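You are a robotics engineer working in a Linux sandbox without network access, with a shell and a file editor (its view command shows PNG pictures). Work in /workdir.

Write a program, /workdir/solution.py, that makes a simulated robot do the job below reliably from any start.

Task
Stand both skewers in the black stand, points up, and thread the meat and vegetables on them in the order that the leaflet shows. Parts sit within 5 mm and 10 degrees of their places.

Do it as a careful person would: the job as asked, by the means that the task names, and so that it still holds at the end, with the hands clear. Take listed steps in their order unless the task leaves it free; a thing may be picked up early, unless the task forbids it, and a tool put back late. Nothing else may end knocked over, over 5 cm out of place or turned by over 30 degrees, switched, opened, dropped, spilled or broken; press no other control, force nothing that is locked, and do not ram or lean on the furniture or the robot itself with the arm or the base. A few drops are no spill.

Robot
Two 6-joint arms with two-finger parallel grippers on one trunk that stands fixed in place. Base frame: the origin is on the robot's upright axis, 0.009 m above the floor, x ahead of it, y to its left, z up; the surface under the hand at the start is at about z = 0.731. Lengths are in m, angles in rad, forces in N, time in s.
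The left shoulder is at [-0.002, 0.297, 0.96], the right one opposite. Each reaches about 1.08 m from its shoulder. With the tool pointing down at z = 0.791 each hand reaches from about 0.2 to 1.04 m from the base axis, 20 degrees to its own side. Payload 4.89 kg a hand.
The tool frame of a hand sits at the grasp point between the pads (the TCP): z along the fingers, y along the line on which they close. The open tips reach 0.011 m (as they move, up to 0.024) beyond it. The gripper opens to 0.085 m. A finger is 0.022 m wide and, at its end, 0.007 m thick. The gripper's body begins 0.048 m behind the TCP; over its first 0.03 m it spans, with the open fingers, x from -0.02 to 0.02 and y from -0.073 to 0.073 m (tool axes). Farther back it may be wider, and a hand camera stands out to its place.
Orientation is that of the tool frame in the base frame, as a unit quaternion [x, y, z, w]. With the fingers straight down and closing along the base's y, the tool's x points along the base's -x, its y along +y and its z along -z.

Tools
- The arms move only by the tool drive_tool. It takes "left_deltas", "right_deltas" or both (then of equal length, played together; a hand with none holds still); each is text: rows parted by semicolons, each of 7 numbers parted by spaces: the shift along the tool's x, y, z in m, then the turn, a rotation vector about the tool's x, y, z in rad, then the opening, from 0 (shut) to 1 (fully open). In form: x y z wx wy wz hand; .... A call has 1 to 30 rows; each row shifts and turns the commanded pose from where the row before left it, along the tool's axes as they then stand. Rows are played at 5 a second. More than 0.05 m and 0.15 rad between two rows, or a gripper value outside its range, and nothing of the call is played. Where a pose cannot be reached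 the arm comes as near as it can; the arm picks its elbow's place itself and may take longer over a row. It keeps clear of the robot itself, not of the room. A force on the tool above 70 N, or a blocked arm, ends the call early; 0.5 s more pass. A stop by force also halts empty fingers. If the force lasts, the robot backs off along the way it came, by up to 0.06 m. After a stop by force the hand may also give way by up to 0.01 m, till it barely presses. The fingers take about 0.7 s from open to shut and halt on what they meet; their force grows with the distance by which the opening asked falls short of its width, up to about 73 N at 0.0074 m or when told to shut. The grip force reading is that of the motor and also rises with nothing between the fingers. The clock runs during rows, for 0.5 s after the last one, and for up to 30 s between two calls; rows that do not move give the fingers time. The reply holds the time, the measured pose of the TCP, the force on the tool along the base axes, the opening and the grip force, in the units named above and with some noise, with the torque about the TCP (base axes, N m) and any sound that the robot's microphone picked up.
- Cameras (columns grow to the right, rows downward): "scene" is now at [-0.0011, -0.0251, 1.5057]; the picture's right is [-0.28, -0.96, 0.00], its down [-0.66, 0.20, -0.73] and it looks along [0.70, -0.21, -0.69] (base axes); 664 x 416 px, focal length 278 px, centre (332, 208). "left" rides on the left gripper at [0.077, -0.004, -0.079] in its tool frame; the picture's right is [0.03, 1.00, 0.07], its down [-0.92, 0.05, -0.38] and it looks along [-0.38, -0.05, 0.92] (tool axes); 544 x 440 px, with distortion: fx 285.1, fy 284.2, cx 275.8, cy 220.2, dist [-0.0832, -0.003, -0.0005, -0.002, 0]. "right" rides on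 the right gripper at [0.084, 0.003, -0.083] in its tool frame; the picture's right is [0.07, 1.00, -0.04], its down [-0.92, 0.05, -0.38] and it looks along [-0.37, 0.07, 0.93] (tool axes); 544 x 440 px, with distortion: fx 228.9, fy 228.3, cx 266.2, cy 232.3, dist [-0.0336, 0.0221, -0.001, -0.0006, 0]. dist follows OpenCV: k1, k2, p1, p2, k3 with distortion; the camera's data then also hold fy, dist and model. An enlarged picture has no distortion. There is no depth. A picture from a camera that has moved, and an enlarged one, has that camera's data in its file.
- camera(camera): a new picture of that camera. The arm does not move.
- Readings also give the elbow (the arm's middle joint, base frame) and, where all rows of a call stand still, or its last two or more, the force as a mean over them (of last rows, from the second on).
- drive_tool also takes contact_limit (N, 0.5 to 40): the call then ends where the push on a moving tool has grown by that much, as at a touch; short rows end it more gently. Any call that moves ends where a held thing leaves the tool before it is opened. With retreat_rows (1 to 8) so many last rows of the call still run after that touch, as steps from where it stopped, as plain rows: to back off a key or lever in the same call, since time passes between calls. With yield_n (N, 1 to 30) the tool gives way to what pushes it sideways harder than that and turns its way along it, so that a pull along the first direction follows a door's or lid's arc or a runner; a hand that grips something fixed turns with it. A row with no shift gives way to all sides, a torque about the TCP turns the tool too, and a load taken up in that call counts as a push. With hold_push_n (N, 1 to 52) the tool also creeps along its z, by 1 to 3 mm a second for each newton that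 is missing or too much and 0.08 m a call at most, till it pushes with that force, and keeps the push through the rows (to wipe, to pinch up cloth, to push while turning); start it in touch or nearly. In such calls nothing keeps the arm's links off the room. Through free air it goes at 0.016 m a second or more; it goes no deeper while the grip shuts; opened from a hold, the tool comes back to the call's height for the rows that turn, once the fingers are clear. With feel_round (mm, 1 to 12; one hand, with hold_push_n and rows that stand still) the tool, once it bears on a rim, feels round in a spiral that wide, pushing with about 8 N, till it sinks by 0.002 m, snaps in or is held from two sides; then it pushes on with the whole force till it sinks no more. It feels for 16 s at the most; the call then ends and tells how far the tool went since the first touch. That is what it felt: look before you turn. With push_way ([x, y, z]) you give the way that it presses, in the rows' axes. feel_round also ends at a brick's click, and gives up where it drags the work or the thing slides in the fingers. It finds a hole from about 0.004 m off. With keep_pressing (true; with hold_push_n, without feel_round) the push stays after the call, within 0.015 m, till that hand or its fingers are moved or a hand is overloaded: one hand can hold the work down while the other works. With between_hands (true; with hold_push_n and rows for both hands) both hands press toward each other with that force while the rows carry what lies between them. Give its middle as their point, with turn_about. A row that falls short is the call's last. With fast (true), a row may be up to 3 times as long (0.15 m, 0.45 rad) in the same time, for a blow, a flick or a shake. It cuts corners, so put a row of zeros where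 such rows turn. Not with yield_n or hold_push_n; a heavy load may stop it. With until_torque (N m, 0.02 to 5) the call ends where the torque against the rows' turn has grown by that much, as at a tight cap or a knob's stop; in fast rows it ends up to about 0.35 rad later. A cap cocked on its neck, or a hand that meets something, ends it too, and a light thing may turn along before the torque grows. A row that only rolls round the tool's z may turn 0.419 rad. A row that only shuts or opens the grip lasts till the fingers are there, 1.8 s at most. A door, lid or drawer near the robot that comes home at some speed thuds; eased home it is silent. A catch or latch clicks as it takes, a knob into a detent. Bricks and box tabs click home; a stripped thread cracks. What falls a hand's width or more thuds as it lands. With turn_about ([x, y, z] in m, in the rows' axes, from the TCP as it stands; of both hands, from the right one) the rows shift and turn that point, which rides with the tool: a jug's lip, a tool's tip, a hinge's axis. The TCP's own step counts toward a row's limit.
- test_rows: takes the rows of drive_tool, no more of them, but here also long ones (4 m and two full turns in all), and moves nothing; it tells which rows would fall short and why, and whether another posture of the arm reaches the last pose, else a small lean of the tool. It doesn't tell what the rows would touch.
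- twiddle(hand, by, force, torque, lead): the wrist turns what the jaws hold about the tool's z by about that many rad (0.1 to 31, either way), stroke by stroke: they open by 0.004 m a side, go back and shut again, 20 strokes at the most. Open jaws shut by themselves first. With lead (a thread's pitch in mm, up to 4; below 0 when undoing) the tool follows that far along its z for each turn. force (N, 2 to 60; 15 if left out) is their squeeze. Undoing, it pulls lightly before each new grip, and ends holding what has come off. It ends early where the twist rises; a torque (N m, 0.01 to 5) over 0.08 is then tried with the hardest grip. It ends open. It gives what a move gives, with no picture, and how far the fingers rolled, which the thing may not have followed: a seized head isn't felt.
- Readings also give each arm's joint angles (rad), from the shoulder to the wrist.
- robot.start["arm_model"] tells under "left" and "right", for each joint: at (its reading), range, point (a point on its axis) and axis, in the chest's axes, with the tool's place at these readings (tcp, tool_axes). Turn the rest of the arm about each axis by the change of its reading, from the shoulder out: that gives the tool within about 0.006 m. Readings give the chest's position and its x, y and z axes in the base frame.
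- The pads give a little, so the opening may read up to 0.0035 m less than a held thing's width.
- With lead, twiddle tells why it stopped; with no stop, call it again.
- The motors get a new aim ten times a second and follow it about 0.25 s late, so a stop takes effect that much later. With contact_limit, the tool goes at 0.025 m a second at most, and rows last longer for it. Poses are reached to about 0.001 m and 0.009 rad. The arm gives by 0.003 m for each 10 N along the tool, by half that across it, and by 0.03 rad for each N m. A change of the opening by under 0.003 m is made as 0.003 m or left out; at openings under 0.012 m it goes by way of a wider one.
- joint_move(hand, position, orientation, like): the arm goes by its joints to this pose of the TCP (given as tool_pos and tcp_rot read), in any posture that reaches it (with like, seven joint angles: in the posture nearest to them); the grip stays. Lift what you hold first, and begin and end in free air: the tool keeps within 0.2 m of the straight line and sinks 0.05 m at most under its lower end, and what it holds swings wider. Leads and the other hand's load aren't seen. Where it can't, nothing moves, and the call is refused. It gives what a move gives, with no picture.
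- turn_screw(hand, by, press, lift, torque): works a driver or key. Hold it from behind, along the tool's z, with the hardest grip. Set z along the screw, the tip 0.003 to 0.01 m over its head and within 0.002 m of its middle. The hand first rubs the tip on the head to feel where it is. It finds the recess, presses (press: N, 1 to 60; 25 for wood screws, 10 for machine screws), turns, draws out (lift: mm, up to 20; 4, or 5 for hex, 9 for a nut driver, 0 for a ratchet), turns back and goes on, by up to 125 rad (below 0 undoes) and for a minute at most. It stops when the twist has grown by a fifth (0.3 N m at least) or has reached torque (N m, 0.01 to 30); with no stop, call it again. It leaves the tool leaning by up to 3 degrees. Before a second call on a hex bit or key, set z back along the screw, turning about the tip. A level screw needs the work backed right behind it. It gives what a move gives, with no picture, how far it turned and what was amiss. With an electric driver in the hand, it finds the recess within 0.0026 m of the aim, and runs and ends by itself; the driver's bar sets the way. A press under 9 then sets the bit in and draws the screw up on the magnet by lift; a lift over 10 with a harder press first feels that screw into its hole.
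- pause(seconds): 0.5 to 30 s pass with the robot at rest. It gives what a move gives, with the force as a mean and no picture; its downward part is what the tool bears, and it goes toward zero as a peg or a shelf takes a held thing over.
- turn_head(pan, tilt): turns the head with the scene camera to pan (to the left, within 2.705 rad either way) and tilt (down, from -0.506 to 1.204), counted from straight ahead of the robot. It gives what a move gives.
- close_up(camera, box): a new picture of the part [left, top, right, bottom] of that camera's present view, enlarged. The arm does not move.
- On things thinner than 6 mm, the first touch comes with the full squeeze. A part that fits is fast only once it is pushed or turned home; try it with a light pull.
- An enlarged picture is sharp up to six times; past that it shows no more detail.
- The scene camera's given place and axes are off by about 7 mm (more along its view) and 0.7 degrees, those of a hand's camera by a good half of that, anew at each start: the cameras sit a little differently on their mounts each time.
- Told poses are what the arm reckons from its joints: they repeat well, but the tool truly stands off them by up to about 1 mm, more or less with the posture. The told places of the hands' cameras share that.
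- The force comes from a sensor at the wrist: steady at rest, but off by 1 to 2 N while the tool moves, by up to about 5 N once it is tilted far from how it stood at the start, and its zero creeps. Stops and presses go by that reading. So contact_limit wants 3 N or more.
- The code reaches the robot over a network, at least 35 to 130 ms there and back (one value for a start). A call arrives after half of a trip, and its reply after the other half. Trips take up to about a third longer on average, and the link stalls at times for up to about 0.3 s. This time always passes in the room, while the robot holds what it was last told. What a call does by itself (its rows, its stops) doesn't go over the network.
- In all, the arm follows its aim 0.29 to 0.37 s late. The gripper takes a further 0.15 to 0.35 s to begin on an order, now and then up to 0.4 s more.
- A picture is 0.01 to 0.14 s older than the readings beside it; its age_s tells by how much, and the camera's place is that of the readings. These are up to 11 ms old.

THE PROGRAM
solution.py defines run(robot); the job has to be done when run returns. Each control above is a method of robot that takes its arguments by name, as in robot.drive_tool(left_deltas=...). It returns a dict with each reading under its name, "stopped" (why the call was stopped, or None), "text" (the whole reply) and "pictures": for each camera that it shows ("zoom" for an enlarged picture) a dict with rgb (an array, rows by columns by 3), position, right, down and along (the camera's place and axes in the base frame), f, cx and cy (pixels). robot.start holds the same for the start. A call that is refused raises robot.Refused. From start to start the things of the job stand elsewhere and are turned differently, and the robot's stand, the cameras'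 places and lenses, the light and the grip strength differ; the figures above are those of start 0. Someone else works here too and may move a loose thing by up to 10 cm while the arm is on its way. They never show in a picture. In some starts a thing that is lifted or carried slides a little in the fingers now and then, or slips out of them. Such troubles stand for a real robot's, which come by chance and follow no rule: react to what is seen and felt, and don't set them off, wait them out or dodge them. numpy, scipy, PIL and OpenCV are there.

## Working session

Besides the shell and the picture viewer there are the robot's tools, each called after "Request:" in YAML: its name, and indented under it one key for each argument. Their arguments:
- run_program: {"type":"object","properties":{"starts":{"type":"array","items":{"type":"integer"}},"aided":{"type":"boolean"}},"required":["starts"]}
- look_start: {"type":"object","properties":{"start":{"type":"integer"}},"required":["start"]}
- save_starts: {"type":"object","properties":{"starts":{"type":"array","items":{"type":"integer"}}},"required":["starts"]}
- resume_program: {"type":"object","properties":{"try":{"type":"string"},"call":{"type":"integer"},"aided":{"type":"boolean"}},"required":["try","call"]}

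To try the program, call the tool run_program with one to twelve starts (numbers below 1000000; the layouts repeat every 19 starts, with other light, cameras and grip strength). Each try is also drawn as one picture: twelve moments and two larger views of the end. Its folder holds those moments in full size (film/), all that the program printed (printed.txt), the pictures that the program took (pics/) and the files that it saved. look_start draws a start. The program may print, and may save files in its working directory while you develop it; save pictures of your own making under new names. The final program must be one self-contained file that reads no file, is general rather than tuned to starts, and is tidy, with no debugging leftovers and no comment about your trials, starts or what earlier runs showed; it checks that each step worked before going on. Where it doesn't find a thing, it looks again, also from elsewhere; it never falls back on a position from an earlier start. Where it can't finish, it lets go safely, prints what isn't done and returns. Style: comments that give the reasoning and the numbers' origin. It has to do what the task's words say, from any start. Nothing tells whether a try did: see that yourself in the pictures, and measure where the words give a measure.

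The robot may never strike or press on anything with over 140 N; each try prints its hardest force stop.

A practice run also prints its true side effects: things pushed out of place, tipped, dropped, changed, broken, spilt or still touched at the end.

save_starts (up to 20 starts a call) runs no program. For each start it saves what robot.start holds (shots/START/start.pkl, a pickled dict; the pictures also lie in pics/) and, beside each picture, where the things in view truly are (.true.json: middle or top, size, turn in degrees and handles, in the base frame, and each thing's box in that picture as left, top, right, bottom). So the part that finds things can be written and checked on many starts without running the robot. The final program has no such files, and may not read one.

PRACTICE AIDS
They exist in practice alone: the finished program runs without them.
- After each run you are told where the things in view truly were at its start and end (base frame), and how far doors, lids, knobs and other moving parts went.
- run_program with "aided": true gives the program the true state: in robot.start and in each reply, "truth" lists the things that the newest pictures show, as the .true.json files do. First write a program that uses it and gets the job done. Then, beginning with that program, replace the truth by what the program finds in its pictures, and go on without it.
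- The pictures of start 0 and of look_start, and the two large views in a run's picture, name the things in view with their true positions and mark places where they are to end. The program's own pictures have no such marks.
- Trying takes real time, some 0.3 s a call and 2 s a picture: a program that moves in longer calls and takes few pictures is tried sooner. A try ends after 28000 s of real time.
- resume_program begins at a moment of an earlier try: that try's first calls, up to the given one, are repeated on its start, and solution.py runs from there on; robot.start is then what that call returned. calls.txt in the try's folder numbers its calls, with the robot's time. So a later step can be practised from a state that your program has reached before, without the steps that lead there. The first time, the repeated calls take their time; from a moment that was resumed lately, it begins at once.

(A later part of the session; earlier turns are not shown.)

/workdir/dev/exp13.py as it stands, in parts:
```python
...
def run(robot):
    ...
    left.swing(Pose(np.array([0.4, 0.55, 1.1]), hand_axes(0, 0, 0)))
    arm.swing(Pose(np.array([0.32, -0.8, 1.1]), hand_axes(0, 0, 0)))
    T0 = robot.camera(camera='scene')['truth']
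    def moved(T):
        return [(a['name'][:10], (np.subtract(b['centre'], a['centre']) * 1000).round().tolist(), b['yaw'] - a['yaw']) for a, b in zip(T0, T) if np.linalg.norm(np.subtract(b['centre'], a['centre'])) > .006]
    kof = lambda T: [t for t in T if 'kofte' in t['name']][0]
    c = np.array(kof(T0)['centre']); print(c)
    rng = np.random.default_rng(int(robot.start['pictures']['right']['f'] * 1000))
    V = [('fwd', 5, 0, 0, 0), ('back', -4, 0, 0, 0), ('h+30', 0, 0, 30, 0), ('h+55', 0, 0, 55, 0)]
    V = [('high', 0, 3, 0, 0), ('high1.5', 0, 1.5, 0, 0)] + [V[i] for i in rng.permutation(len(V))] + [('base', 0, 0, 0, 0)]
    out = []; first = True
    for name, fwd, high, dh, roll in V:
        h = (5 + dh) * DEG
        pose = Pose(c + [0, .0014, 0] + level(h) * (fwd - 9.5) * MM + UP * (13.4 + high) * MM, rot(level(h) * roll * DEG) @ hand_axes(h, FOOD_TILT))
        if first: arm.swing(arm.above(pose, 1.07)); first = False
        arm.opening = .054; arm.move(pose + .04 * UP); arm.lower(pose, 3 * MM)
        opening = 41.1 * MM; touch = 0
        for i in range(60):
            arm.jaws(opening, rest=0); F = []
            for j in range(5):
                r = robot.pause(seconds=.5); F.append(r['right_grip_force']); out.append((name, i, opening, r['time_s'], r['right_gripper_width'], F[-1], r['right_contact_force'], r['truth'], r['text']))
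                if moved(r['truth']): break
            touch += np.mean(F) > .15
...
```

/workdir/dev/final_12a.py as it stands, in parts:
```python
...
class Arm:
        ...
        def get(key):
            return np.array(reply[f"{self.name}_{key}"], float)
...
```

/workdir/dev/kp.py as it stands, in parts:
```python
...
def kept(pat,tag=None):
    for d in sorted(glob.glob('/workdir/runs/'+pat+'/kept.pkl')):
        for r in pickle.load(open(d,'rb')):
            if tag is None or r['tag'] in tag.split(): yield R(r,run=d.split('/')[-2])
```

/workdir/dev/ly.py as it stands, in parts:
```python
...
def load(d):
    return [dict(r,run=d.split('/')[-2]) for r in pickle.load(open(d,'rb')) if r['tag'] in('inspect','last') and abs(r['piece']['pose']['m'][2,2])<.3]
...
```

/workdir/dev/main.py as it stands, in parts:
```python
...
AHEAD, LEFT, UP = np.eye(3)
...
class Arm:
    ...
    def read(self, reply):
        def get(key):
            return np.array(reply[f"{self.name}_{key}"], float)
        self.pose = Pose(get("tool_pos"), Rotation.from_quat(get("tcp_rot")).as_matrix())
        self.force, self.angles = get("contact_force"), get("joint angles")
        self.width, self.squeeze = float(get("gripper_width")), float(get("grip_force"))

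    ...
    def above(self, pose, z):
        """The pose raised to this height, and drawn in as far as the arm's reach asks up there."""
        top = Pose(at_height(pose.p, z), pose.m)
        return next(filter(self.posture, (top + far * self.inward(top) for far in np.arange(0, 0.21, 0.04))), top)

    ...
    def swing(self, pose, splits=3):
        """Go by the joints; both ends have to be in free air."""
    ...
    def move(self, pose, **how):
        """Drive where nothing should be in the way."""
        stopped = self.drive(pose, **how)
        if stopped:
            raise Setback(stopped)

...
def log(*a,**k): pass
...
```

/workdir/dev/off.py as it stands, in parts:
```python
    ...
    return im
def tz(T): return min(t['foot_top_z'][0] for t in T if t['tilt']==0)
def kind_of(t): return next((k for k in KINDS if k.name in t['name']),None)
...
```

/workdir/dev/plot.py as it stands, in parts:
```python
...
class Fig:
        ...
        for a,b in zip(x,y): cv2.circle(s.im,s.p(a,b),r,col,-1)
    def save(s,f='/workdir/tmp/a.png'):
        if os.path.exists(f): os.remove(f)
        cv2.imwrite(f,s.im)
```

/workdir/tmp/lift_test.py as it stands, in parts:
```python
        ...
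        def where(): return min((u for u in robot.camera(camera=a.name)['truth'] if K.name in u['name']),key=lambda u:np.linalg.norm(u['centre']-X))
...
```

```bash
cd /workdir; grep -v "  feel" runs/057_start802/log.txt | awk '$1>1050 && $1<1830' | grep -v "  pinch.* 0\.[01][0-9]* $" | cut -c1-170; grep -i strength runs/057_start802/log.txt
```

```text
1055.9   pinch 1.18 1.5 0 
1068.3   pinch 0.94 0.7 1.6 
1068.3 pinched 0.94 0.7 1.6 0 
1068.3   sight 0.768 [ 0.5  0.3 -2.2] 
1070.4   sight 0.777 [ 0.5  0.  -2.2] 
1070.4 in hand [-0.009  0.    -0.001] 0.0621 0.7 
1079.0 stand by scene 0.685 [-0.441 -0.709  0.   ] 
1079.0 stand by hand 0.822 
1084.4   sight 0.764 [ 0.2  0.3 -2.2] 
1084.4 in hand [-0.339  0.007 -0.048] 0.038 1.3 
1088.2   sight 0.783 [ 0.8  0.  -2.1] 
1088.2 in hand [ 0.292 -0.006  0.041] -0.158 1.7 
1096.6 seated [ 0.378  0.128 -0.048] [1.5 1.9 2.5] 1.5 
1104.3 stand by scene 0.805 [-0.428 -0.047  0.   ] 
1104.3 stack 0 4 (0.754 0.00672) 
1104.3 stack 1 3 (0.517 0.000142) 
1116.5 inspect kofte 0.917 kofte 0.796 [ 0.008 -0.015  1.   ] 
1128.2 last look right 0.262 5 0.811 [-0.213 -0.395  0.   ] 
1157.8   pinch 0.82 1.1 1.88 
1157.8 pinched 0.82 1.1 1.88 0 
1157.8   sight 0.581 [-0.357  1.021 -0.465] 
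1159.9   sight 0.632 [ -1.6  -1.9 -10.9] 
1159.9 in hand [ -1.9  -2.3 -10.4] -21 0.3 
1165.3   sight 0.624 [-0.148 -0.028 -0.641] 
1170.2 ! SETBACK thread_next (1) the kofte did not come up with the fingers 
1180.5 stand by scene 0.807 [-0.03  -0.057  0.   ] 
1180.5 stack 0 4 (0.741 0.00239) 
1180.5 stack 1 3 (0.499 0.000175) 
1192.6 inspect kofte 0.932 kofte 0.785 [ 0.011 -0.011  1.   ] 
1204.2 last look right 0.263 5 0.805 [ 0.16  -0.539  0.   ] 
1217.9   pinch 1.18 1.5 0 
1230.3   pinch 0.94 1.1 2.36 
1230.3 pinched 0.94 1.1 2.36 0 
1230.3   sight 0.598 [-0.578  0.781 -0.634] 
1232.5   sight 0.822 [  0.1  -0.2 -39.1] 
1234.7   sight 0.825 [  0.2  -0.3 -39. ] 
1234.7 ! SETBACK thread_next (1) the kofte did not come up with the fingers 
1307.5 stand by scene 0.808 [ 0.001 -0.004  0.   ] 
1307.5 stack 0 4 (0.74 0.00501) 
1307.5 stack 1 3 (0.505 0.000204) 
1326.4 inspect kofte 0.935 kofte 0.785 [ 0.008 -0.009  1.   ] 
1338.1 last look right 0.263 5 0.804 [-0.125 -0.5    0.   ] 
1349.2   pinch 1.3 1.5 0.26 
1366.4   pinch 0.94 1.1 2.62 
1366.4 pinched 0.94 1.1 2.62 0 
1366.4   sight 0.608 [-0.652  0.468 -0.597] 
1368.5   sight 0.602 [-0.4  0.4 -7. ] 
1368.5 in hand [ 0.1  0.1 -6.4] -1.79 0.6 
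1378.6 ! SETBACK thread_next (1) the kofte did not come up with the fingers 
1451.4 stand by scene 0.803 [ 0.016 -0.007  0.   ] 
1451.4 stack 0 4 (0.742 0.00512) 
1451.4 stack 1 3 (0.515 0.000192) 
1470.0 inspect kofte 0.948 kofte 0.818 [ 0.012 -0.019  1.   ] 
1481.7 last look right 0.263 5 0.801 [ 0.148 -0.584  0.   ] 
1500.2   pinch 1.18 1.5 0.2 
1504.5   pinch 1.06 1.5 0 
1512.3   pinch 0.94 1.5 2.52 
1512.3 pinched 0.94 1.5 2.52 0 
1512.3   sight 0.594 [-0.635  0.787 -0.755] 
1514.5   sight 0.606 [-0.5  0.5 -8.1] 
1514.5 in hand [-0.1 -0.1 -7.3] -2.12 0.6 
1519.8   sight 0.607 [-0.318  0.502 -0.759] 
1524.8 ! SETBACK thread_next (1) the kofte did not come up with the fingers 
1598.8 stand by scene 0.814 [0.183 0.162 0.   ] 
1598.8 stack 0 4 (0.744 0.00402) 
1598.8 stack 1 3 (0.515 0.000157) 
1619.1 inspect kofte 0.938 kofte 0.813 [ 0.011 -0.016  1.   ] 
1630.8 last look right 0.263 5 0.817 [-0.299 -0.474  0.   ] 
1643.2   pinch 1.18 1.5 0 
1655.5   pinch 0.94 1.1 2.66 
1655.5 pinched 0.94 1.1 2.66 0 
1655.5   sight 0.594 [-0.634  0.77  -0.573] 
1657.6   sight 0.611 [-0.5  0.2 -7.4] 
1657.6 in hand [-0.2 -0.3 -6.8] -2.29 0.1 
1667.9 ! SETBACK thread_next (1) the kofte did not come up with the fingers 
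1741.3 stand by scene 0.808 [-0.158 -0.116  0.   ] 
1741.3 stack 0 4 (0.752 0.00484) 
1741.3 stack 1 3 (0.523 0.000191) 
1760.6 inspect kofte 0.933 kofte 0.811 [ 0.007 -0.015  1.   ] 
1772.4 last look right 0.263 5 0.808 [-0.104 -0.569  0.   ] 
1797.2   pinch 0.94 1.1 2.3 
1804.9   pinch 0.85 1.5 1.18 
1812.7   pinch 0.76 1.5 0.6 
1820.5   pinch 0.67 1.1 3.08 
1820.5 pinched 0.67 1.1 3.08 0.4 
1820.5   sight 0.595 [-0.276  0.796 -0.48 ] 
1822.7   sight 0.569 [-0.677  0.545 -0.544] 
1822.7 in hand [-0.286 -0.345 -0.065] -0.854 3.1 
```

```bash
cd /workdir; grep -v "  feel" runs/057_start809/log.txt | grep -v "  pinch.* 0\.[01][0-9]* $" | awk '/inspect lamb/{c++} c==1{print; n++} n>24{exit}' | cut -c1-170
```

```text
 571.4 inspect lamb 0.829 lamb 0.844 [0.026 0.005 1.   ] 
 583.0 last look left 5.79 21.7 0.878 [-0.057  0.079  0.   ] 
 609.8   pinch 0.82 0.782 0 
 614.4   pinch 0.7 0.782 0 
 623.6   pinch 0.46 0.782 0 
 638.1   pinch 0.1 -0.0179 0 
 652.5   pinch -0.26 -0.0179 0 
 666.4   pinch -0.62 -0.0179 0 
 674.5   pinch -0.74 -0.418 1.04 
 682.9   pinch -0.74 -0.418 0.88 
 690.9   pinch -0.74 -0.418 0.62 
 699.0   pinch -0.74 -0.418 0.6 
 726.4   pinch -1.22 -1.22 1.56 
 726.4 pinched -1.22 -1.22 1.56 0.8 
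 726.4   sight 0.844 [-0.592  1.087 -0.125] 
 728.6   sight 0.842 [-0.684  0.919 -0.15 ] 
 728.6 in hand [ 0.043 -0.132 -0.022] -0.296 1.6 
 738.3 stand by scene 0.862 [ 0.107 -0.083  0.   ] 
 738.3 stand by hand 0.688 
 744.4   sight 0.836 [-0.746  1.1   -0.119] 
 744.4 in hand [-0.016  0.05   0.008] -0.353 1.9 
 748.4   sight 0.835 [-0.597  0.965 -0.148] 
 748.4 in hand [ 0.038 -0.117 -0.019] -0.205 1.7 
 758.9 seated [-0.2 -0.2 -1.5] [ 2.4  1.  -1.2] 0 
 766.8 stand by scene 0.863 [0.785 0.577 0.   ] 
```

```bash
cd /workdir; cmp solution.py dev/final_12a.py && echo restored; awk '$1>1128 && $1<1240' runs/057_start802/log.txt | cut -c1-150; python - <<'E'
import pickle
tr=pickle.load(open('/workdir/runs/057_start802/trace.pkl','rb'))
for r in tr:
    if 1150<r['t']<1171 or 1222<r['t']<1236 or 1358<r['t']<1380:
        print(r['t'],r['call'],r.get('right_tool_pos'),r.get('right_gripper_width'),r.get('right_grip_force'),r.get('right_contact_force'))
print(max(r.get('right_grip_force') or 0 for r in tr))
E
grep -h "pinched" runs/057_start802/log.txt; grep -n "def failures_like" -A6 dev/parts/60_table.py
```

```text
restored
1128.2 last look right 0.262 5 0.811 [-0.213 -0.395  0.   ] 
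1136.0   feel (0 0.1) 
1136.0   pinch 1.3 1.5 0.05 
1140.7   feel (0 0.1) 
1140.7   pinch 1.18 1.5 0.05 
1145.4   feel (0.1 0.1) 
1145.4   pinch 1.06 1.5 0.1 
1149.8   feel (0.1 0) 
1149.8   pinch 0.94 1.5 0.05 
1157.8   feel (2.2 2.2 1.8 1.4 1.8) 
1157.8   pinch 0.82 1.1 1.88 
1157.8 pinched 0.82 1.1 1.88 0 
1157.8   sight 0.581 [-0.357  1.021 -0.465] 
1159.9   sight 0.632 [ -1.6  -1.9 -10.9] 
1159.9 in hand [ -1.9  -2.3 -10.4] -21 0.3 
1165.3   feel (0.5 0.5 0.3 0.1 0.4) 
1165.3   sight 0.624 [-0.148 -0.028 -0.641] 
1170.2 ! SETBACK thread_next (1) the kofte did not come up with the fingers 
1180.5 stand by scene 0.807 [-0.03  -0.057  0.   ] 
1180.5 stack 0 4 (0.741 0.00239) 
1180.5 stack 1 3 (0.499 0.000175) 
1192.6 inspect kofte 0.932 kofte 0.785 [ 0.011 -0.011  1.   ] 
1204.2 last look right 0.263 5 0.805 [ 0.16  -0.539  0.   ] 
1213.4   feel (0.1 0.2 0) 
1213.4   pinch 1.3 1.5 0.1 
1217.9   feel (0 0) 
1217.9   pinch 1.18 1.5 0 
1222.5   feel (0.1 0.1) 
1222.5   pinch 1.06 1.5 0.1 
1230.3   feel (2.3 1.9 2.7 2.4 2.5) 
1230.3   pinch 0.94 1.1 2.36 
1230.3 pinched 0.94 1.1 2.36 0 
1230.3   sight 0.598 [-0.578  0.781 -0.634] 
1232.5   sight 0.822 [  0.1  -0.2 -39.1] 
1234.7   feel (0.1 0) 
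1234.7   sight 0.825 [  0.2  -0.3 -39. ] 
1234.7 ! SETBACK thread_next (1) the kofte did not come up with the fingers 
1151.1 drive_tool [0.7702, -0.02, 0.7714] 0.0484 0.0 [1.6, 2.1, 3.8]
1152.5 drive_tool [0.7702, -0.02, 0.7714] 0.0408 1.9 [1.5, 2.0, 3.5]
1153.5 pause [0.7702, -0.02, 0.7714] 0.0408 2.2 [2.0, 2.1, 3.3]
1154.6 pause [0.7702, -0.02, 0.7714] 0.0408 2.2 [1.8, 2.1, 3.4]
1155.6 pause [0.7702, -0.02, 0.7714] 0.0408 1.8 [1.6, 1.9, 3.7]
1156.7 pause [0.7702, -0.02, 0.7714] 0.0408 1.4 [2.0, 2.0, 3.3]
1157.8 pause [0.7702, -0.02, 0.7714] 0.0408 1.8 [2.0, 2.1, 3.7]
1157.8 close_up None None None None
1159.9 drive_tool [0.7704, -0.0198, 0.8109] 0.0404 0.3 [1.7, 2.1, 2.8]
1159.9 close_up None None None None
1161.1 pause [0.7704, -0.0198, 0.8108] 0.0404 0.5 [1.7, 2.2, 2.9]
1162.1 pause [0.7705, -0.0198, 0.8108] 0.0404 0.5 [1.7, 2.3, 3.0]
1163.2 pause [0.7705, -0.0198, 0.8108] 0.0404 0.3 [1.5, 2.4, 2.6]
1164.3 pause [0.7705, -0.0198, 0.8108] 0.0404 0.1 [1.8, 2.4, 2.6]
1165.3 pause [0.7705, -0.0198, 0.8108] 0.0404 0.4 [1.8, 2.4, 2.8]
1165.3 close_up None None None None
1170.2 drive_tool [0.77, -0.0199, 0.7766] 0.0408 2.1 [2.0, 2.0, 2.8]
1222.5 pause [0.7695, -0.0194, 0.771] 0.0412 0.1 [2.1, 2.3, 3.2]
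1223.8 drive_tool [0.7694, -0.0194, 0.771] 0.0484 0.0 [1.8, 2.5, 3.1]
1225.0 drive_tool [0.7694, -0.0194, 0.771] 0.0408 2.0 [2.1, 2.3, 3.1]
1226.1 pause [0.7694, -0.0194, 0.771] 0.0408 2.3 [1.9, 2.0, 3.0]
1227.1 pause [0.7694, -0.0194, 0.771] 0.0408 1.9 [2.0, 2.5, 3.1]
1228.2 pause [0.7694, -0.0194, 0.771] 0.0408 2.7 [2.0, 2.0, 2.9]
1229.2 pause [0.7694, -0.0194, 0.771] 0.0408 2.4 [2.1, 2.3, 3.2]
1230.3 pause [0.7694, -0.0194, 0.771] 0.0408 2.5 [2.0, 2.4, 3.3]
1230.3 close_up None None None None
1232.5 drive_tool [0.7695, -0.0193, 0.8109] 0.0404 0.1 [1.3, 2.0, 3.0]
1232.5 close_up None None None None
1233.6 pause [0.7695, -0.0193, 0.8108] 0.0404 0.1 [1.4, 2.1, 2.8]
1234.7 pause [0.7695, -0.0193, 0.8108] 0.0404 0.0 [1.7, 2.3, 2.8]
1234.7 close_up None None None None
1358.6 pause [0.7699, -0.0199, 0.7716] 0.0412 0.1 [2.2, 1.9, 3.1]
1359.8 drive_tool [0.7699, -0.0199, 0.7716] 0.0472 0.1 [2.2, 1.8, 2.6]
1361.1 drive_tool [0.7698, -0.0198, 0.7716] 0.0408 2.6 [2.2, 2.1, 3.0]
1362.2 pause [0.7698, -0.0199, 0.7716] 0.0408 2.4 [2.0, 2.0, 3.1]
1363.2 pause [0.7698, -0.0199, 0.7716] 0.0408 2.6 [1.8, 2.1, 3.0]
1364.2 pause [0.7698, -0.0199, 0.7716] 0.0408 2.6 [1.7, 2.0, 3.3]
1365.3 pause [0.7698, -0.0199, 0.7716] 0.0408 2.8 [2.1, 2.1, 3.2]
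1366.4 pause [0.7698, -0.0199, 0.7716] 0.0408 2.7 [2.1, 1.8, 3.1]
1366.4 close_up None None None None
1368.5 drive_tool [0.7696, -0.0199, 0.8106] 0.0404 0.6 [2.2, 2.3, 2.4]
1368.5 close_up None None None None
1369.7 pause [0.7696, -0.0199, 0.8105] 0.0404 0.4 [2.1, 2.3, 2.4]
1370.7 pause [0.7697, -0.0199, 0.8106] 0.0404 0.7 [1.9, 2.7, 2.2]
1371.8 pause [0.7696, -0.0199, 0.8106] 0.0404 0.7 [2.0, 2.2, 2.3]
1372.8 pause [0.7696, -0.0199, 0.8106] 0.0404 0.7 [2.1, 2.2, 2.2]
1373.9 pause [0.7697, -0.0199, 0.8106] 0.0404 0.1 [2.0, 2.3, 2.4]
1378.6 drive_tool [0.7697, -0.0198, 0.7769] 0.0408 1.9 [2.9, 2.3, 2.3]
57.6
 328.2 pinched -0.62 -0.3 2.4 0 
 469.1 pinched -0.26 0.107 2.36 0 
 581.2 pinched 0.22 0.7 2.96 0 
 692.3 pinched 0.46 0.701 1.94 0 
 813.6 pinched 0.22 0.5 2.42 0 
 980.8 pinched -0.5 -0.293 2.36 0.4 
1068.3 pinched 0.94 0.7 1.6 0 
1157.8 pinched 0.82 1.1 1.88 0 
1230.3 pinched 0.94 1.1 2.36 0 
1366.4 pinched 0.94 1.1 2.62 0 
1512.3 pinched 0.94 1.5 2.52 0 
1655.5 pinched 0.94 1.1 2.66 0 
1820.5 pinched 0.67 1.1 3.08 0.4 
1969.2 pinched -0.02 0.206 2.36 0.4 
2117.3 pinched -0.38 -0.194 1.94 0 
58:    def failures_like(self, pose):
59-        return sum(apart(pose.p, other.p) < 12 * MM and angle_between(pose.axis, other.axis) < 12 * DEG
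60-                   for other in self.failed)
61-
62-    def by_the_rest(self, place):
63-        return REST in self.plates and Block(self.plates[REST], 0.02, REST.core).beside(place) < 0
64-
```

```bash
cd /workdir; cat > dev/af.py <<'E'
import glob,re,sys,numpy as np
rows=[]
for f in sorted(sum([glob.glob(f'/workdir/runs/{p}_start*/log.txt') for p in sys.argv[1:]],[])):
    cur=None;kind=None
    for l in open(f):
        w=l.split()
        if w[1]=='inspect': kind=w[2]
        if w[1]=='pinched':
            cur=dict(run=f.split('/')[3],t=float(w[0]),kind=kind,ask=float(w[2]),gap=float(w[3]),F=float(w[4]),dent=float(w[5]),air=[],slide=[],end='');rows.append(cur)
        elif cur and w[1]=='in' and not cur['end']:
            m=re.search(r'\[(.*?)\] (\S+) (\S+)',l); cur['air'].append(float(m[3])); cur['slide'].append(round(float(np.linalg.norm([float(x) for x in m[1].split()])),1))
        elif cur and not cur['end'] and w[1]=='seated': cur['end']='ok'
        elif cur and not cur['end'] and w[1]=='!': cur['end']=' '.join(w[2:])[:70]
print(len(rows))
import collections
for k in sorted({r['kind'] for r in rows}):
    R=[r for r in rows if r['kind']==k and r['air']]
    a=np.array([np.mean(r['air']) for r in R]);F=np.array([r['F'] for r in R])
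    print(k,len(R),'F',np.percentile(F,[2,10,50,90,100]).round(2),'air',np.percentile(a,[0,2,10,50,90]).round(2),'ratio',np.percentile(a/F,[0,2,10,50]).round(2))
for r in rows:
    if not r['air'] or np.mean(r['air'])<.6 or np.mean(r['air'])/r['F']<.5 or r['end'] not in('ok',) and 'carried' not in r['end'] or max(r['slide'])>2.5: print(*r.values())
E
python dev/af.py 039 045 047 048 057
```

```text
574
aubergine 116 F [0.93 1.12 1.83 3.14 4.34] air [0.57 0.73 1.12 1.8  3.1 ] ratio [0.56 0.63 0.83 0.99]
kofte 121 F [0.66 0.96 1.7  3.08 4.34] air [0.1  0.38 0.73 1.5  2.97] ratio [0.04 0.23 0.71 0.96]
lamb 109 F [0.83 1.08 1.82 2.87 4.2 ] air [0.3  0.72 1.02 1.73 2.98] ratio [0.54 0.63 0.81 0.96]
onion 58 F [1.16 1.31 2.14 3.25 4.18] air [0.83 0.98 1.26 2.08 3.21] ratio [0.73 0.74 0.84 0.99]
pepper 59 F [0.84 1.3  1.98 2.84 3.72] air [0.2  0.87 1.16 1.9  2.85] ratio [0.42 0.6  0.82 0.99]
tomato 105 F [0.7  0.91 1.46 2.73 4.5 ] air [0.5  0.6  0.78 1.47 2.61] ratio [0.58 0.65 0.77 0.97]
039_start402 1435.4 kofte 0.94 1.43 2.94 0.3 [2.7] [0.3] retry the kofte has slipped from the fingers
045_start509 1330.2 lamb 0.22 0.3 0.56 0.9 [0.4, 0.3, 0.2] [0.2, 0.0, 0.2] ok
045_start511 1402.2 kofte -0.38 0.1 0.96 0.0 [0.4, 0.4, 0.5] [0.1, 0.4, 0.3] ok
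045_start511 1608.4 tomato -0.62 -0.445 0.7 0.6 [0.6, 0.3, 0.6] [0.1, 0.2, 0.0] ok
047_start600 1189.7 pepper 0.1 0.311 0.48 0.7 [0.2] [4.9] SETBACK thread_next (0) the pepper did not come up with the fingers
047_start602 885.9 kofte 0.46 0.225 1.02 0.8 [] [] SETBACK thread_next (1) the kofte did not come up with the fingers
047_start602 1085.6 kofte -0.86 -1.04 0.8 0.8 [0.4, 0.5, 0.4] [0.0, 0.4, 0.3] ok
047_start602 1729.0 kofte 0.7 0.725 0.58 0.8 [] [] SETBACK thread_next (1) the kofte did not come up with the fingers
047_start602 1929.9 kofte 0.07 -0.275 0.96 1.3 [0.4] [1.1] SETBACK thread_next (1) the kofte did not come up with the fingers
047_start602 2194.2 kofte -0.14 -0.275 0.88 1.3 [0.8, 0.4, 0.5] [0.4, 0.5, 0.1] ok
047_start609 461.8 aubergine -0.14 0.162 0.96 0.0 [0.7, 0.5, 0.5] [0.0, 0.1, 0.0] ok
048_start612 889.0 pepper 0.22 0.5 1.56 0.5 [1.5] [0.0] SETBACK thread_next (0) the pepper did not come up with the fingers
048_start612 995.4 pepper 0.22 0.5 1.56 0.0 [1.7] [0.4] SETBACK thread_next (0) the pepper did not come up with the fingers
048_start613 787.4 lamb 0.1 0.3 1.7 0.3 [] [] SETBACK thread_next (0) the lamb is not well between the fingers
048_start613 927.2 lamb 0.22 0.3 1.76 0.9 [] [] SETBACK thread_next (0) the lamb is not well between the fingers
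048_start617 728.6 lamb -0.98 -0.66 2.52 0.3 [] [] SETBACK thread_next (0) the lamb did not come up with the fingers
048_start620 1755.7 tomato -0.26 -0.145 0.8 0.5 [0.2, 0.6, 0.9] [0.1, 0.1, 0.2] ok
048_start621 1318.7 kofte 0.7 0.525 0.82 1.0 [0.3, 0.1, 0.7] [0.3, 0.1, 0.4] ok
057_start802 1157.8 kofte 0.82 1.1 1.88 0.0 [0.3] [10.8] SETBACK thread_next (1) the kofte did not come up with the fingers
057_start802 1230.3 kofte 0.94 1.1 2.36 0.0 [] [] SETBACK thread_next (1) the kofte did not come up with the fingers
057_start802 1366.4 kofte 0.94 1.1 2.62 0.0 [0.6] [6.4] SETBACK thread_next (1) the kofte did not come up with the fingers
057_start802 1512.3 kofte 0.94 1.5 2.52 0.0 [0.6] [7.3] SETBACK thread_next (1) the kofte did not come up with the fingers
057_start802 1655.5 kofte 0.94 1.1 2.66 0.0 [0.1] [6.8] SETBACK thread_next (1) the kofte did not come up with the fingers
```

```bash
cd /workdir; cat dev/kp.py | head -40; python - <<'E'
import pickle,numpy as np
from scipy.spatial.transform import Rotation as R
tr=pickle.load(open('/workdir/runs/057_start809/trace.pkl','rb'))
for r in tr:
    if 725<r['t']<766 and r.get('left_tool_pos'):
        m=R.from_quat(r['left_tcp_rot']).as_matrix()
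        print(r['t'],r['call'],r.get('left_tool_pos'),round(np.degrees(np.arctan2(m[1,2],m[0,2])),1),r.get('left_gripper_width'),r.get('left_grip_force'),r.get('left_contact_force'),r['stopped'])
K=pickle.load(open('/workdir/runs/057_start809/kept.pkl','rb'))
for k in K:
    if 560<k['t']<900:
        p=k.get('pose') or (k.get('piece') or {}).get('pose')
        print(k['tag'],k['t'],[n for n in k if n not in('tag','t')], p and round(np.degrees(np.arctan2(p['m'][1,0],p['m'][0,0])),1))
E
```

```text
from off import *
CASTS=pickle.load(open('/workdir/dev/casts.pkl','rb')); NOW=[None]
def back(v):
    if isinstance(v,list): return [back(x) for x in v]
    if not isinstance(v,dict) or '_' not in v: return v
    k=v['_']
    if k=='pose': return Pose(v['p'],v['m'])
    if k=='piece': return Piece(KN[v['kind']],back(v['pose']),v['score'])
    if k=='view':
        m=v['m']; w=View(Cam(v['cam'],v.get('cast',CASTS.get((NOW[0],v['cam']),(1,1,1)))),dict(rgb=cv2.imdecode(v['rgb'],1),position=v['p'],right=m[:,0],down=m[:,1],along=m[:,2],f=v['f'],cx=v['c'][0]+.5,cy=v['c'][1]+.5)); w.truth=v['truth']; return w
    if k=='table':
        t=Table(); t.z=v['z']; t.plates={p:back(x) for p,x in zip((STAND,REST,LARGE_BOARD,SMALL_BOARD),v['plates']) if x}; t.leaflet_feet=v['feet']; t.skewers=back(v['skewers']); t.pieces=back(v['pieces']); t.stacks={s:list(RECIPES[s][:n]) for s,n in v['stacks'].items()}; return t
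KN={k.name:k for k in KINDS}
class R(dict):
    def __getattr__(s,k): NOW[0]=s['run']; s[k]=back(s[k]); return s[k]
def kept(pat,tag=None):
    for d in sorted(glob.glob('/workdir/runs/'+pat+'/kept.pkl')):
        for r in pickle.load(open(d,'rb')):
            if tag is None or r['tag'] in tag.split(): yield R(r,run=d.split('/')[-2])
725.3 pause [0.9358, 0.329, 0.7679] 21.7 0.0352 1.7 [2.1, 0.8, -1.3] None
726.4 pause [0.9358, 0.329, 0.7679] 21.7 0.0352 1.6 [2.3, 0.6, -1.0] None
728.6 drive_tool [0.9357, 0.329, 0.8073] 21.6 0.0352 1.6 [2.3, 1.3, -2.4] None
732.3 drive_tool [0.9354, 0.3287, 1.0823] 21.6 0.0352 2.1 [2.2, 1.2, -2.5] None
737.3 drive_tool [0.6805, 0.132, 1.0822] 34.8 0.0352 1.9 [2.4, 1.9, -2.6] None
738.3 drive_tool [0.6807, 0.1322, 1.0821] 34.8 0.0352 1.1 [2.0, 1.7, -2.5] None
741.9 drive_tool [0.8503, 0.0463, 1.0824] 34.9 0.0352 1.1 [1.6, 1.8, -2.4] None
744.4 drive_tool [0.8499, 0.0455, 1.0209] 34.9 0.0352 1.9 [2.0, 1.4, -2.2] None
745.9 drive_tool [0.8488, 0.0451, 1.009] 34.9 0.0352 1.0 [2.0, 1.2, -2.2] None
748.4 drive_tool [0.8492, 0.0451, 0.9922] 34.9 0.0352 1.7 [2.6, 0.8, -2.2] None
751.3 drive_tool [0.8491, 0.0452, 0.9739] 34.9 0.0352 1.2 [3.0, 1.5, -1.5] None
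756.6 drive_tool [0.849, 0.045, 0.8614] 34.9 0.0348 0.1 [2.0, 1.4, -1.4] None
758.9 drive_tool [0.8491, 0.0448, 0.8544] 34.9 0.0348 0.0 [2.4, 1.0, -1.2] None
761.1 drive_tool [0.849, 0.0448, 0.8543] 34.9 0.0468 0.1 [2.4, 1.4, -1.1] None
762.2 drive_tool [0.8395, 0.0387, 0.8635] 34.9 0.0468 0.1 [2.2, 1.0, -1.9] None
764.2 drive_tool [0.8405, 0.0394, 1.0912] 34.8 0.0468 0.1 [2.1, 1.5, -1.8] None
inspect 571.4 ['views', 'guess', 'piece'] -88.3
last 583.0 ['view', 'piece', 'pose', 'fit'] -88.3
sight 726.4 ['view', 'tool', 'grip', 'kind', 'pose', 'fit'] -84.4
sight 728.6 ['view', 'tool', 'grip', 'kind', 'pose', 'fit'] -84.5
stand 738.3 ['view', 'old', 'new', 'stand'] None
sight 744.4 ['view', 'tool', 'grip', 'kind', 'pose', 'fit'] -71.1
sight 748.4 ['view', 'tool', 'grip', 'kind', 'pose', 'fit'] -71.1
survey 766.8 ['wide', 'parts', 'table', 'stack'] None
inspect 778.5 ['views', 'guess', 'piece'] -46.5
last 786.4 ['view', 'piece', 'pose', 'fit'] -46.5
sight 838.2 ['view', 'tool', 'grip', 'kind', 'pose', 'fit'] -46.5
sight 840.5 ['view', 'tool', 'grip', 'kind', 'pose', 'fit'] -46.5
stand 858.0 ['view', 'old', 'new', 'stand'] None
sight 864.3 ['view', 'tool', 'grip', 'kind', 'pose', 'fit'] 100.0
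sight 868.3 ['view', 'tool', 'grip', 'kind', 'pose', 'fit'] 99.9
survey 886.6 ['wide', 'parts', 'table', 'stack'] None
```

```bash
cd /workdir/dev; cat > ak.py <<'E'
import glob,pickle,sys,numpy as np,re
for d in sorted(sum([glob.glob(f'/workdir/runs/{p}_start*') for p in sys.argv[1:]],[]),key=lambda d:int(d.split('start')[1])%19):
    K=pickle.load(open(d+'/kept.pkl','rb')); L=open(d+'/log.txt').read().splitlines()
    out=[];prev=None
    for k in K:
        if k['tag']=='sight' and prev=='last' and k['kind'] in('lamb','pepper'):
            y=k['grip']['m'][1]; a=(np.degrees(np.arctan2(y[1],y[0]))+45)%90-45
            s=next((l for l in L if float(l.split()[0])>k['t'] and l.split()[1] in('seated','!')),'')
            c=[l for l in L if float(l.split()[0])<k['t'] and 'last look' in l][-1].split()
            out.append(f"{k['kind']} {a:.0f} {c[3][0]} h{c[5]} c{c[4]} F{s.split()[-1]}")
        prev=k['tag']
    print(int(d.split('start')[1])%19,d[-12:],' | '.join(out))
E
python ak.py 047 048 057; grep -h seated ../runs/0{45,47,48,57}_start*/log.txt | awk '$NF<0.25' | wc -l;  grep -h seated ../runs/0{45,47,48,57}_start*/log.txt | wc -l; cat yw.py
```

```text
0 047_start608 lamb -0 r h-27.5 c0.7 F4 | pepper 10 r h80.4 c2.4 F2.3 | lamb 0 r h18.2 c0.236 F2.8
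1 047_start609 lamb -0 r h67.6 c0.254 F1.5 | pepper 0 r h15.7 c0.203 F1.1 | lamb -0 l h-108 c5.05 F1.1
2 047_start610 pepper 20 r h23.9 c2.46 F1.9 | lamb -10 r h-29.2 c4.74 F0.2
2 048_start648 lamb -10 r h-31.2 c5 F2.5 | pepper 20 r h24.8 c2.47 F2.2 | lamb 0 l h7.04 c0.443 F3.3
2 048_start629 lamb 0 l h6.82 c0.441 F1.4 | pepper 20 r h20.5 c2.44 F1.2 | lamb -10 r h-31.1 c4.92 F1.1
2 057_start800 lamb -10 r h-31.2 c4.96 F2 | pepper 20 r h22.6 c2.46 F0.8 | lamb -0 l h7.13 c0.445 F1.8
3 047_start611 lamb -0 r h-59.6 c0.605 F2.5 | pepper 0 l h-33.8 c0.308 F1.6 | lamb 10 l h-73.3 c3.19 F1.6
3 057_start801 lamb 10 l h-73.9 c3.2 F1.6 | pepper -0 l h-33.4 c0.313 F2.4 | lamb -0 r h-59.8 c0.609 F1.3
4 048_start612 lamb -0 r h-2.9 c0.285 F1.9 | pepper 0 r h-96.5 c2.9 Ffingers | pepper -0 r h-97.4 c3.11 Ffingers | pepper 30 r h21.6 c3.83 F1.3 | lamb 0 r h-48.5 c0.938 F2.1
4 057_start802 lamb 0 r h-48.1 c0.932 F2.2 | pepper -0 r h-95.3 c2.7 F2.1 | lamb -0 r h-4.45 c0.298 F1.5
5 048_start613 lamb -0 r h-0.928 c3.97 Ffingers | lamb -0 r h0.875 c3.8 F0.6 | lamb -30 l h-61.2 c12.3 F0.6 | pepper 30 r h46.7 c3.77 F1.4 | lamb 0 r h1.69 c3.74 F1.8
5 057_start803 lamb -0 r h0.157 c3.81 F2.1 | pepper 30 r h46.4 c3.76 F2.1 | lamb -30 l h-61.4 c12.1 F2.3
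6 048_start614 lamb -10 l h-22.2 c2.93 F1 | pepper -0 r h-82.9 c1.12 F1.3 | lamb 10 l h68.5 c3.79 F1.1
6 057_start804 lamb -10 l h-22.3 c2.93 F1.7 | pepper 0 r h-82.8 c1.12 F1.2 | lamb 10 l h68.2 c3.78 F1.2
7 048_start615 lamb 10 r h-91.5 c7.55 F1.5 | pepper -0 r h-5.04 c0.209 F1.7 | lamb 10 l h14.8 c3.04 F1.9
7 057_start805 lamb 10 l h14.7 c3.04 F1.8 | pepper 0 r h-4.99 c0.209 F1.4 | lamb 10 r h-89.8 c7.23 F1.5
8 048_start616 lamb -0 l h50.7 c0.994 F3 | pepper -30 r h39.9 c3.7 F4.1 | lamb 0 r h-21.2 c2.09 F2.1
8 057_start806 lamb -0 l h51.3 c1 F2.1 | pepper -30 r h40.4 c3.7 F3.5 | lamb -0 r h-21.7 c2.2 F2.6
9 048_start617 lamb -10 l h64.5 c4.67 Ffingers | lamb -10 r h-47.1 c3.78 F2.9 | pepper 20 r h35.3 c2.76 F2.8 | lamb -0 l h67.8 c2.44 F3
9 057_start807 lamb -10 r h-47.3 c3.78 F3 | pepper 20 r h33.2 c2.74 F2.9 | lamb -10 l h64.3 c4.62 F2.4
10 048_start618 lamb 0 r h1.96 c0.303 F2.8 | pepper 30 r h58.1 c4.03 F2.5 | lamb -0 r h-19.2 c0.698 F2.2
10 057_start808 lamb -0 r h1.39 c0.31 F2.8 | pepper 30 r h55 c3.98 F1.1 | lamb -0 r h-19.9 c0.711 F2.6
11 047_start600 lamb 20 l h20.8 c5.79 F1.8 | pepper 20 r h-21.1 c9.92 Ffingers | pepper 20 r h-19.9 c12.6 F2.7 | lamb 0 l h42.6 c0.818 F2.5
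11 048_start619 lamb 20 l h22 c5.8 F2.4 | pepper 20 r h-20.4 c8.78 F2 | lamb -0 l h43.7 c0.836 F2.6
11 057_start809 lamb 20 l h21.7 c5.79 F0 | pepper -0 l h-13.3 c8.18 F1.6 | lamb 0 l h43.2 c0.828 F1.9
12 047_start601 lamb -0 r h7.65 c0.247 F0.7 | pepper 0 r h-32.9 c0.218 F2.2 | lamb 0 l h17.5 c0.249 F1.8
12 048_start620 lamb -0 l h17.6 c0.25 F1.3 | pepper -10 r h-42.2 c1.43 F1.4 | lamb -0 r h7.76 c0.247 F1.1
12 057_start810 lamb -0 r h7.77 c0.248 F1.5 | pepper -10 r h-42.5 c1.43 F2.7 | lamb 0 l h18.4 c0.256 F0.8
13 047_start602 lamb -20 l h-30.2 c5.77 F2.3 | pepper 10 r h-67.3 c2.11 F2.4 | lamb -0 r h-19.5 c0.894 F1.4
13 048_start621 
13 057_start811 lamb -20 l h-28.8 c5.76 F1.3 | pepper 0 r h-75.6 c1.13 F2.3 | lamb -0 r h-19.2 c0.877 F1.9
14 047_start603 lamb 20 r h20.5 c5.7 F3.4 | pepper -10 r h-36 c1.35 F1.9 | lamb 10 l h-1.66 c3 F2.4
15 047_start604 lamb -0 r h-14.4 c3.39 F2.3 | pepper 0 r h-86.9 c1.06 F1.7 | lamb -0 r h10.3 c0.256 F2.5
16 047_start605 lamb 10 r h23.5 c2.98 F2.3 | pepper 0 l h43.5 c0.767 F2.8 | lamb -0 l h52.5 c1.12 F3.2
17 047_start606 lamb -10 r h-26 c6.95 F1.7 | pepper -10 l h22.9 c3.03 F2.1 | lamb -10 r h-54.6 c3.33 F1.7
18 047_start607 lamb 10 r h41.6 c2.9 F1.4 | pepper 40 r h32.1 c4.87 F1.6 | lamb -10 r h-19.5 c3.64 F1.7
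8
473
from kp import *
from pl1 import arms
import os,main
if not os.path.exists('yw.pkl'):
    C=[];seen=set()
    for d in sorted(glob.glob('../runs/03[569]*')+glob.glob('../runs/040*')):
        n=int(d.split('start')[1])
        if n%19 in seen: continue
        seen.add(n%19)
        for r in pickle.load(open(d+'/kept.pkl','rb')):
            if r['tag']=='survey': T=r['table']
            if r['tag']=='inspect' and r['piece']['score']>.45 and len(T['stacks'])==2: C.append(dict(run=n,table=T,piece=r['piece']))
    pickle.dump(C,open('yw.pkl','wb'))
C=[R(r) for r in pickle.load(open('yw.pkl','rb'))]
last=None;t0=time.time()
for r in C:
    p=r.table.settled(r.piece)
    if not p.kind.square: continue
    if r['run']!=last: print(); print(r['run'],end=' '); last=r['run']
    h=best_hold(r.table,arms,p,0)
    if not h: print('[detour]',end=' '); continue
    g=upright_grip(h.pose,p.pose); w=way_onto_skewer(r.table,h,0,p.kind,g); n=bearing(r.table.plates[STAND].m[:,0])
    y=((bearing((w.pose@g).m[:,0])-n)/DEG+45)%90-45; hd=(bearing(w.pose.axis)-n)/DEG
    print('[%s %s yaw%4.0f head%4.0f c%3.0f%s]'%(p.kind.name[0],h.arm.name[0],y,hd,h.cost,' W' if w.winding!=h.winding else '  '),end=' ')
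print(time.time()-t0)
```

```bash
cd /workdir/dev; cat > ky.py <<'E'
import glob,pickle,sys,numpy as np,re
from scipy.spatial.transform import Rotation as R
rows=[]
for d in sorted(sum([glob.glob(f'/workdir/runs/{p}_start*') for p in sys.argv[1:]],[])):
    try: tr=pickle.load(open(d+'/trace.pkl','rb'))
    except Exception: continue
    kind=None;first=None
    for l in open(d+'/log.txt'):
        w=l.split()
        if w[1]=='inspect': kind=w[2]; first=None
        if w[1]=='pinch' and float(w[4])>.3 and first is None: first=float(w[3])
        if w[1]=='pinched' and kind=='kofte':
            t=float(w[0]); r=[r for r in tr if r['t']<=t+.01 and r.get('left_tool_pos') and r.get('truth')]
            if not r: continue
            r=r[-1]
            best=min(((np.linalg.norm(np.subtract(k['centre'],r[a+'_tool_pos'])),a,i) for a in('left','right') for i,k in enumerate(r['truth']) if 'kofte' in k['name']),default=None)
            if not best or best[0]>.03: continue
            k=r['truth'][best[2]];a=best[1];m=R.from_quat(r[a+'_tcp_rot']).as_matrix();h=np.degrees(np.arctan2(m[1,2],m[0,2]))
            rows.append(((k['yaw']-h)%180,first,float(w[3]),float(w[4]),int(d.split('start')[1])%19,k['foot_top_z'][0]))
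import matplotlib; matplotlib.use('Agg'); import matplotlib.pyplot as P
A=np.array([[np.nan if v is None else v for v in r] for r in rows])
f,ax=P.subplots(1,3,figsize=(14,4))
for a,m in zip(ax,(180,45,36)): a.scatter(A[:,0]%m,A[:,2],c=np.where(A[:,4]==4,'r','b'),s=12); a.set_title('mod %d'%m)
P.savefig('/workdir/tmp/a.png',dpi=70); print(len(rows))
E
python ky.py 035 036 039 040 045 046
```

```text
Traceback (most recent call last):
  File "/workdir/dev/ky.py", line 20, in <module>
    import matplotlib; matplotlib.use('Agg'); import matplotlib.pyplot as P
    ^^^^^^^^^^^^^^^^^
ModuleNotFoundError: No module named 'matplotlib'
```

```bash
cd /workdir/dev; python - <<'E'
s=open('ky.py').read().split('import matplotlib')[0]
s+='''
import collections
for m,b in((180,10),(45,5)):
    D=collections.defaultdict(list)
    for r in rows: D[int(r[0]%m//b)*b].append('%.1f%s'%(r[2],'*' if r[4]==4 else ''))
    print('mod',m)
    for k in sorted(D): print(k,*D[k])
'''
open('ky.py','w').write(s)
E
python ky.py 036 039 040 045 046
```

```text
mod 180
0 0.3 0.3
10 1.0 1.0 0.2 1.0 1.1 0.5 0.3 0.5
20 1.5 1.5 1.0 1.1* 1.2 0.7 0.5 0.7 1.3 1.2 1.1
30 0.8 1.0 1.4 0.3 1.4 0.7 1.2
40 0.3 0.5 0.1
50 0.6 0.6 0.2
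60 0.6 0.8 0.3
70 0.7 0.1 -0.0 -0.1
80 0.8 0.7 0.3 1.0 0.8 0.7 0.6* 0.3 0.5 0.7 0.6 0.5 0.2
90 0.2 0.2 0.8 0.6
100 0.3 0.1
110 -0.3 -0.3 0.1 0.2 0.8
120 0.0 0.3 0.1 0.3 0.4
130 0.2 0.2
140 -0.6 -0.7 -0.1 -0.7 -0.4 -0.8 -0.6 -1.0
150 -0.3 -0.2 -1.1
160 -0.6 -0.7 -0.2
170 -0.1 -0.5 -0.5 -0.2
mod 45
0 0.5
5 0.6 -0.6 0.3 -0.1 0.6 -0.7 0.2 -0.4 0.2 -0.8 0.8 0.3 0.6
10 -0.7 0.2 0.1 -0.6 0.3 -1.0 0.2
15 1.0 0.6 1.0 0.3 -0.3 1.0 -0.2 1.1 0.8 0.5 0.3 0.5
20 1.5 1.1* 0.7 -1.1 0.2 0.8
25 -0.3 -0.6 1.5 -0.3 1.0 1.2 0.5 0.7 -0.7 0.1 0.7 1.3 -0.2 0.1 1.2 1.1
30 0.0 1.4 0.1 1.4 0.7 -0.0 1.2 -0.1 0.4
35 -0.1 0.8 0.7 0.3 1.0 0.7 0.3 0.6* 0.3 -0.5 0.3 0.3 -0.2 0.2
40 0.3 0.8 0.2 1.0 0.8 -0.5 0.5 0.7 0.6 0.1 0.2 0.5
```

```bash
cd /workdir/dev; python - <<'E'
import re
s=open('exp13.py').read()
s=s.replace("V = [('fwd', 5, 0, 0, 0), ('back', -4, 0, 0, 0), ('h+30', 0, 0, 30, 0), ('h+55', 0, 0, 55, 0)]","V = [('h-20', 0, 0, -20, 0), ('h+20', 0, 0, 20, 0), ('h-40', 0, 0, -40, 0)]")
s=s.replace("V = [('high', 0, 3, 0, 0), ('high1.5', 0, 1.5, 0, 0)] + [V[i]","V = [V[i]")
s=s.replace("if first: arm.swing(arm.above(pose, 1.07)); first = False","if not first: arm.move(arm.aim + .15 * UP)\n        arm.swing(arm.above(pose, 1.0)); first = False")
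open('exp13.py','w').write(s)
E
cat main.py exp13.py > ../solution.py
```

```text
(no output)
```

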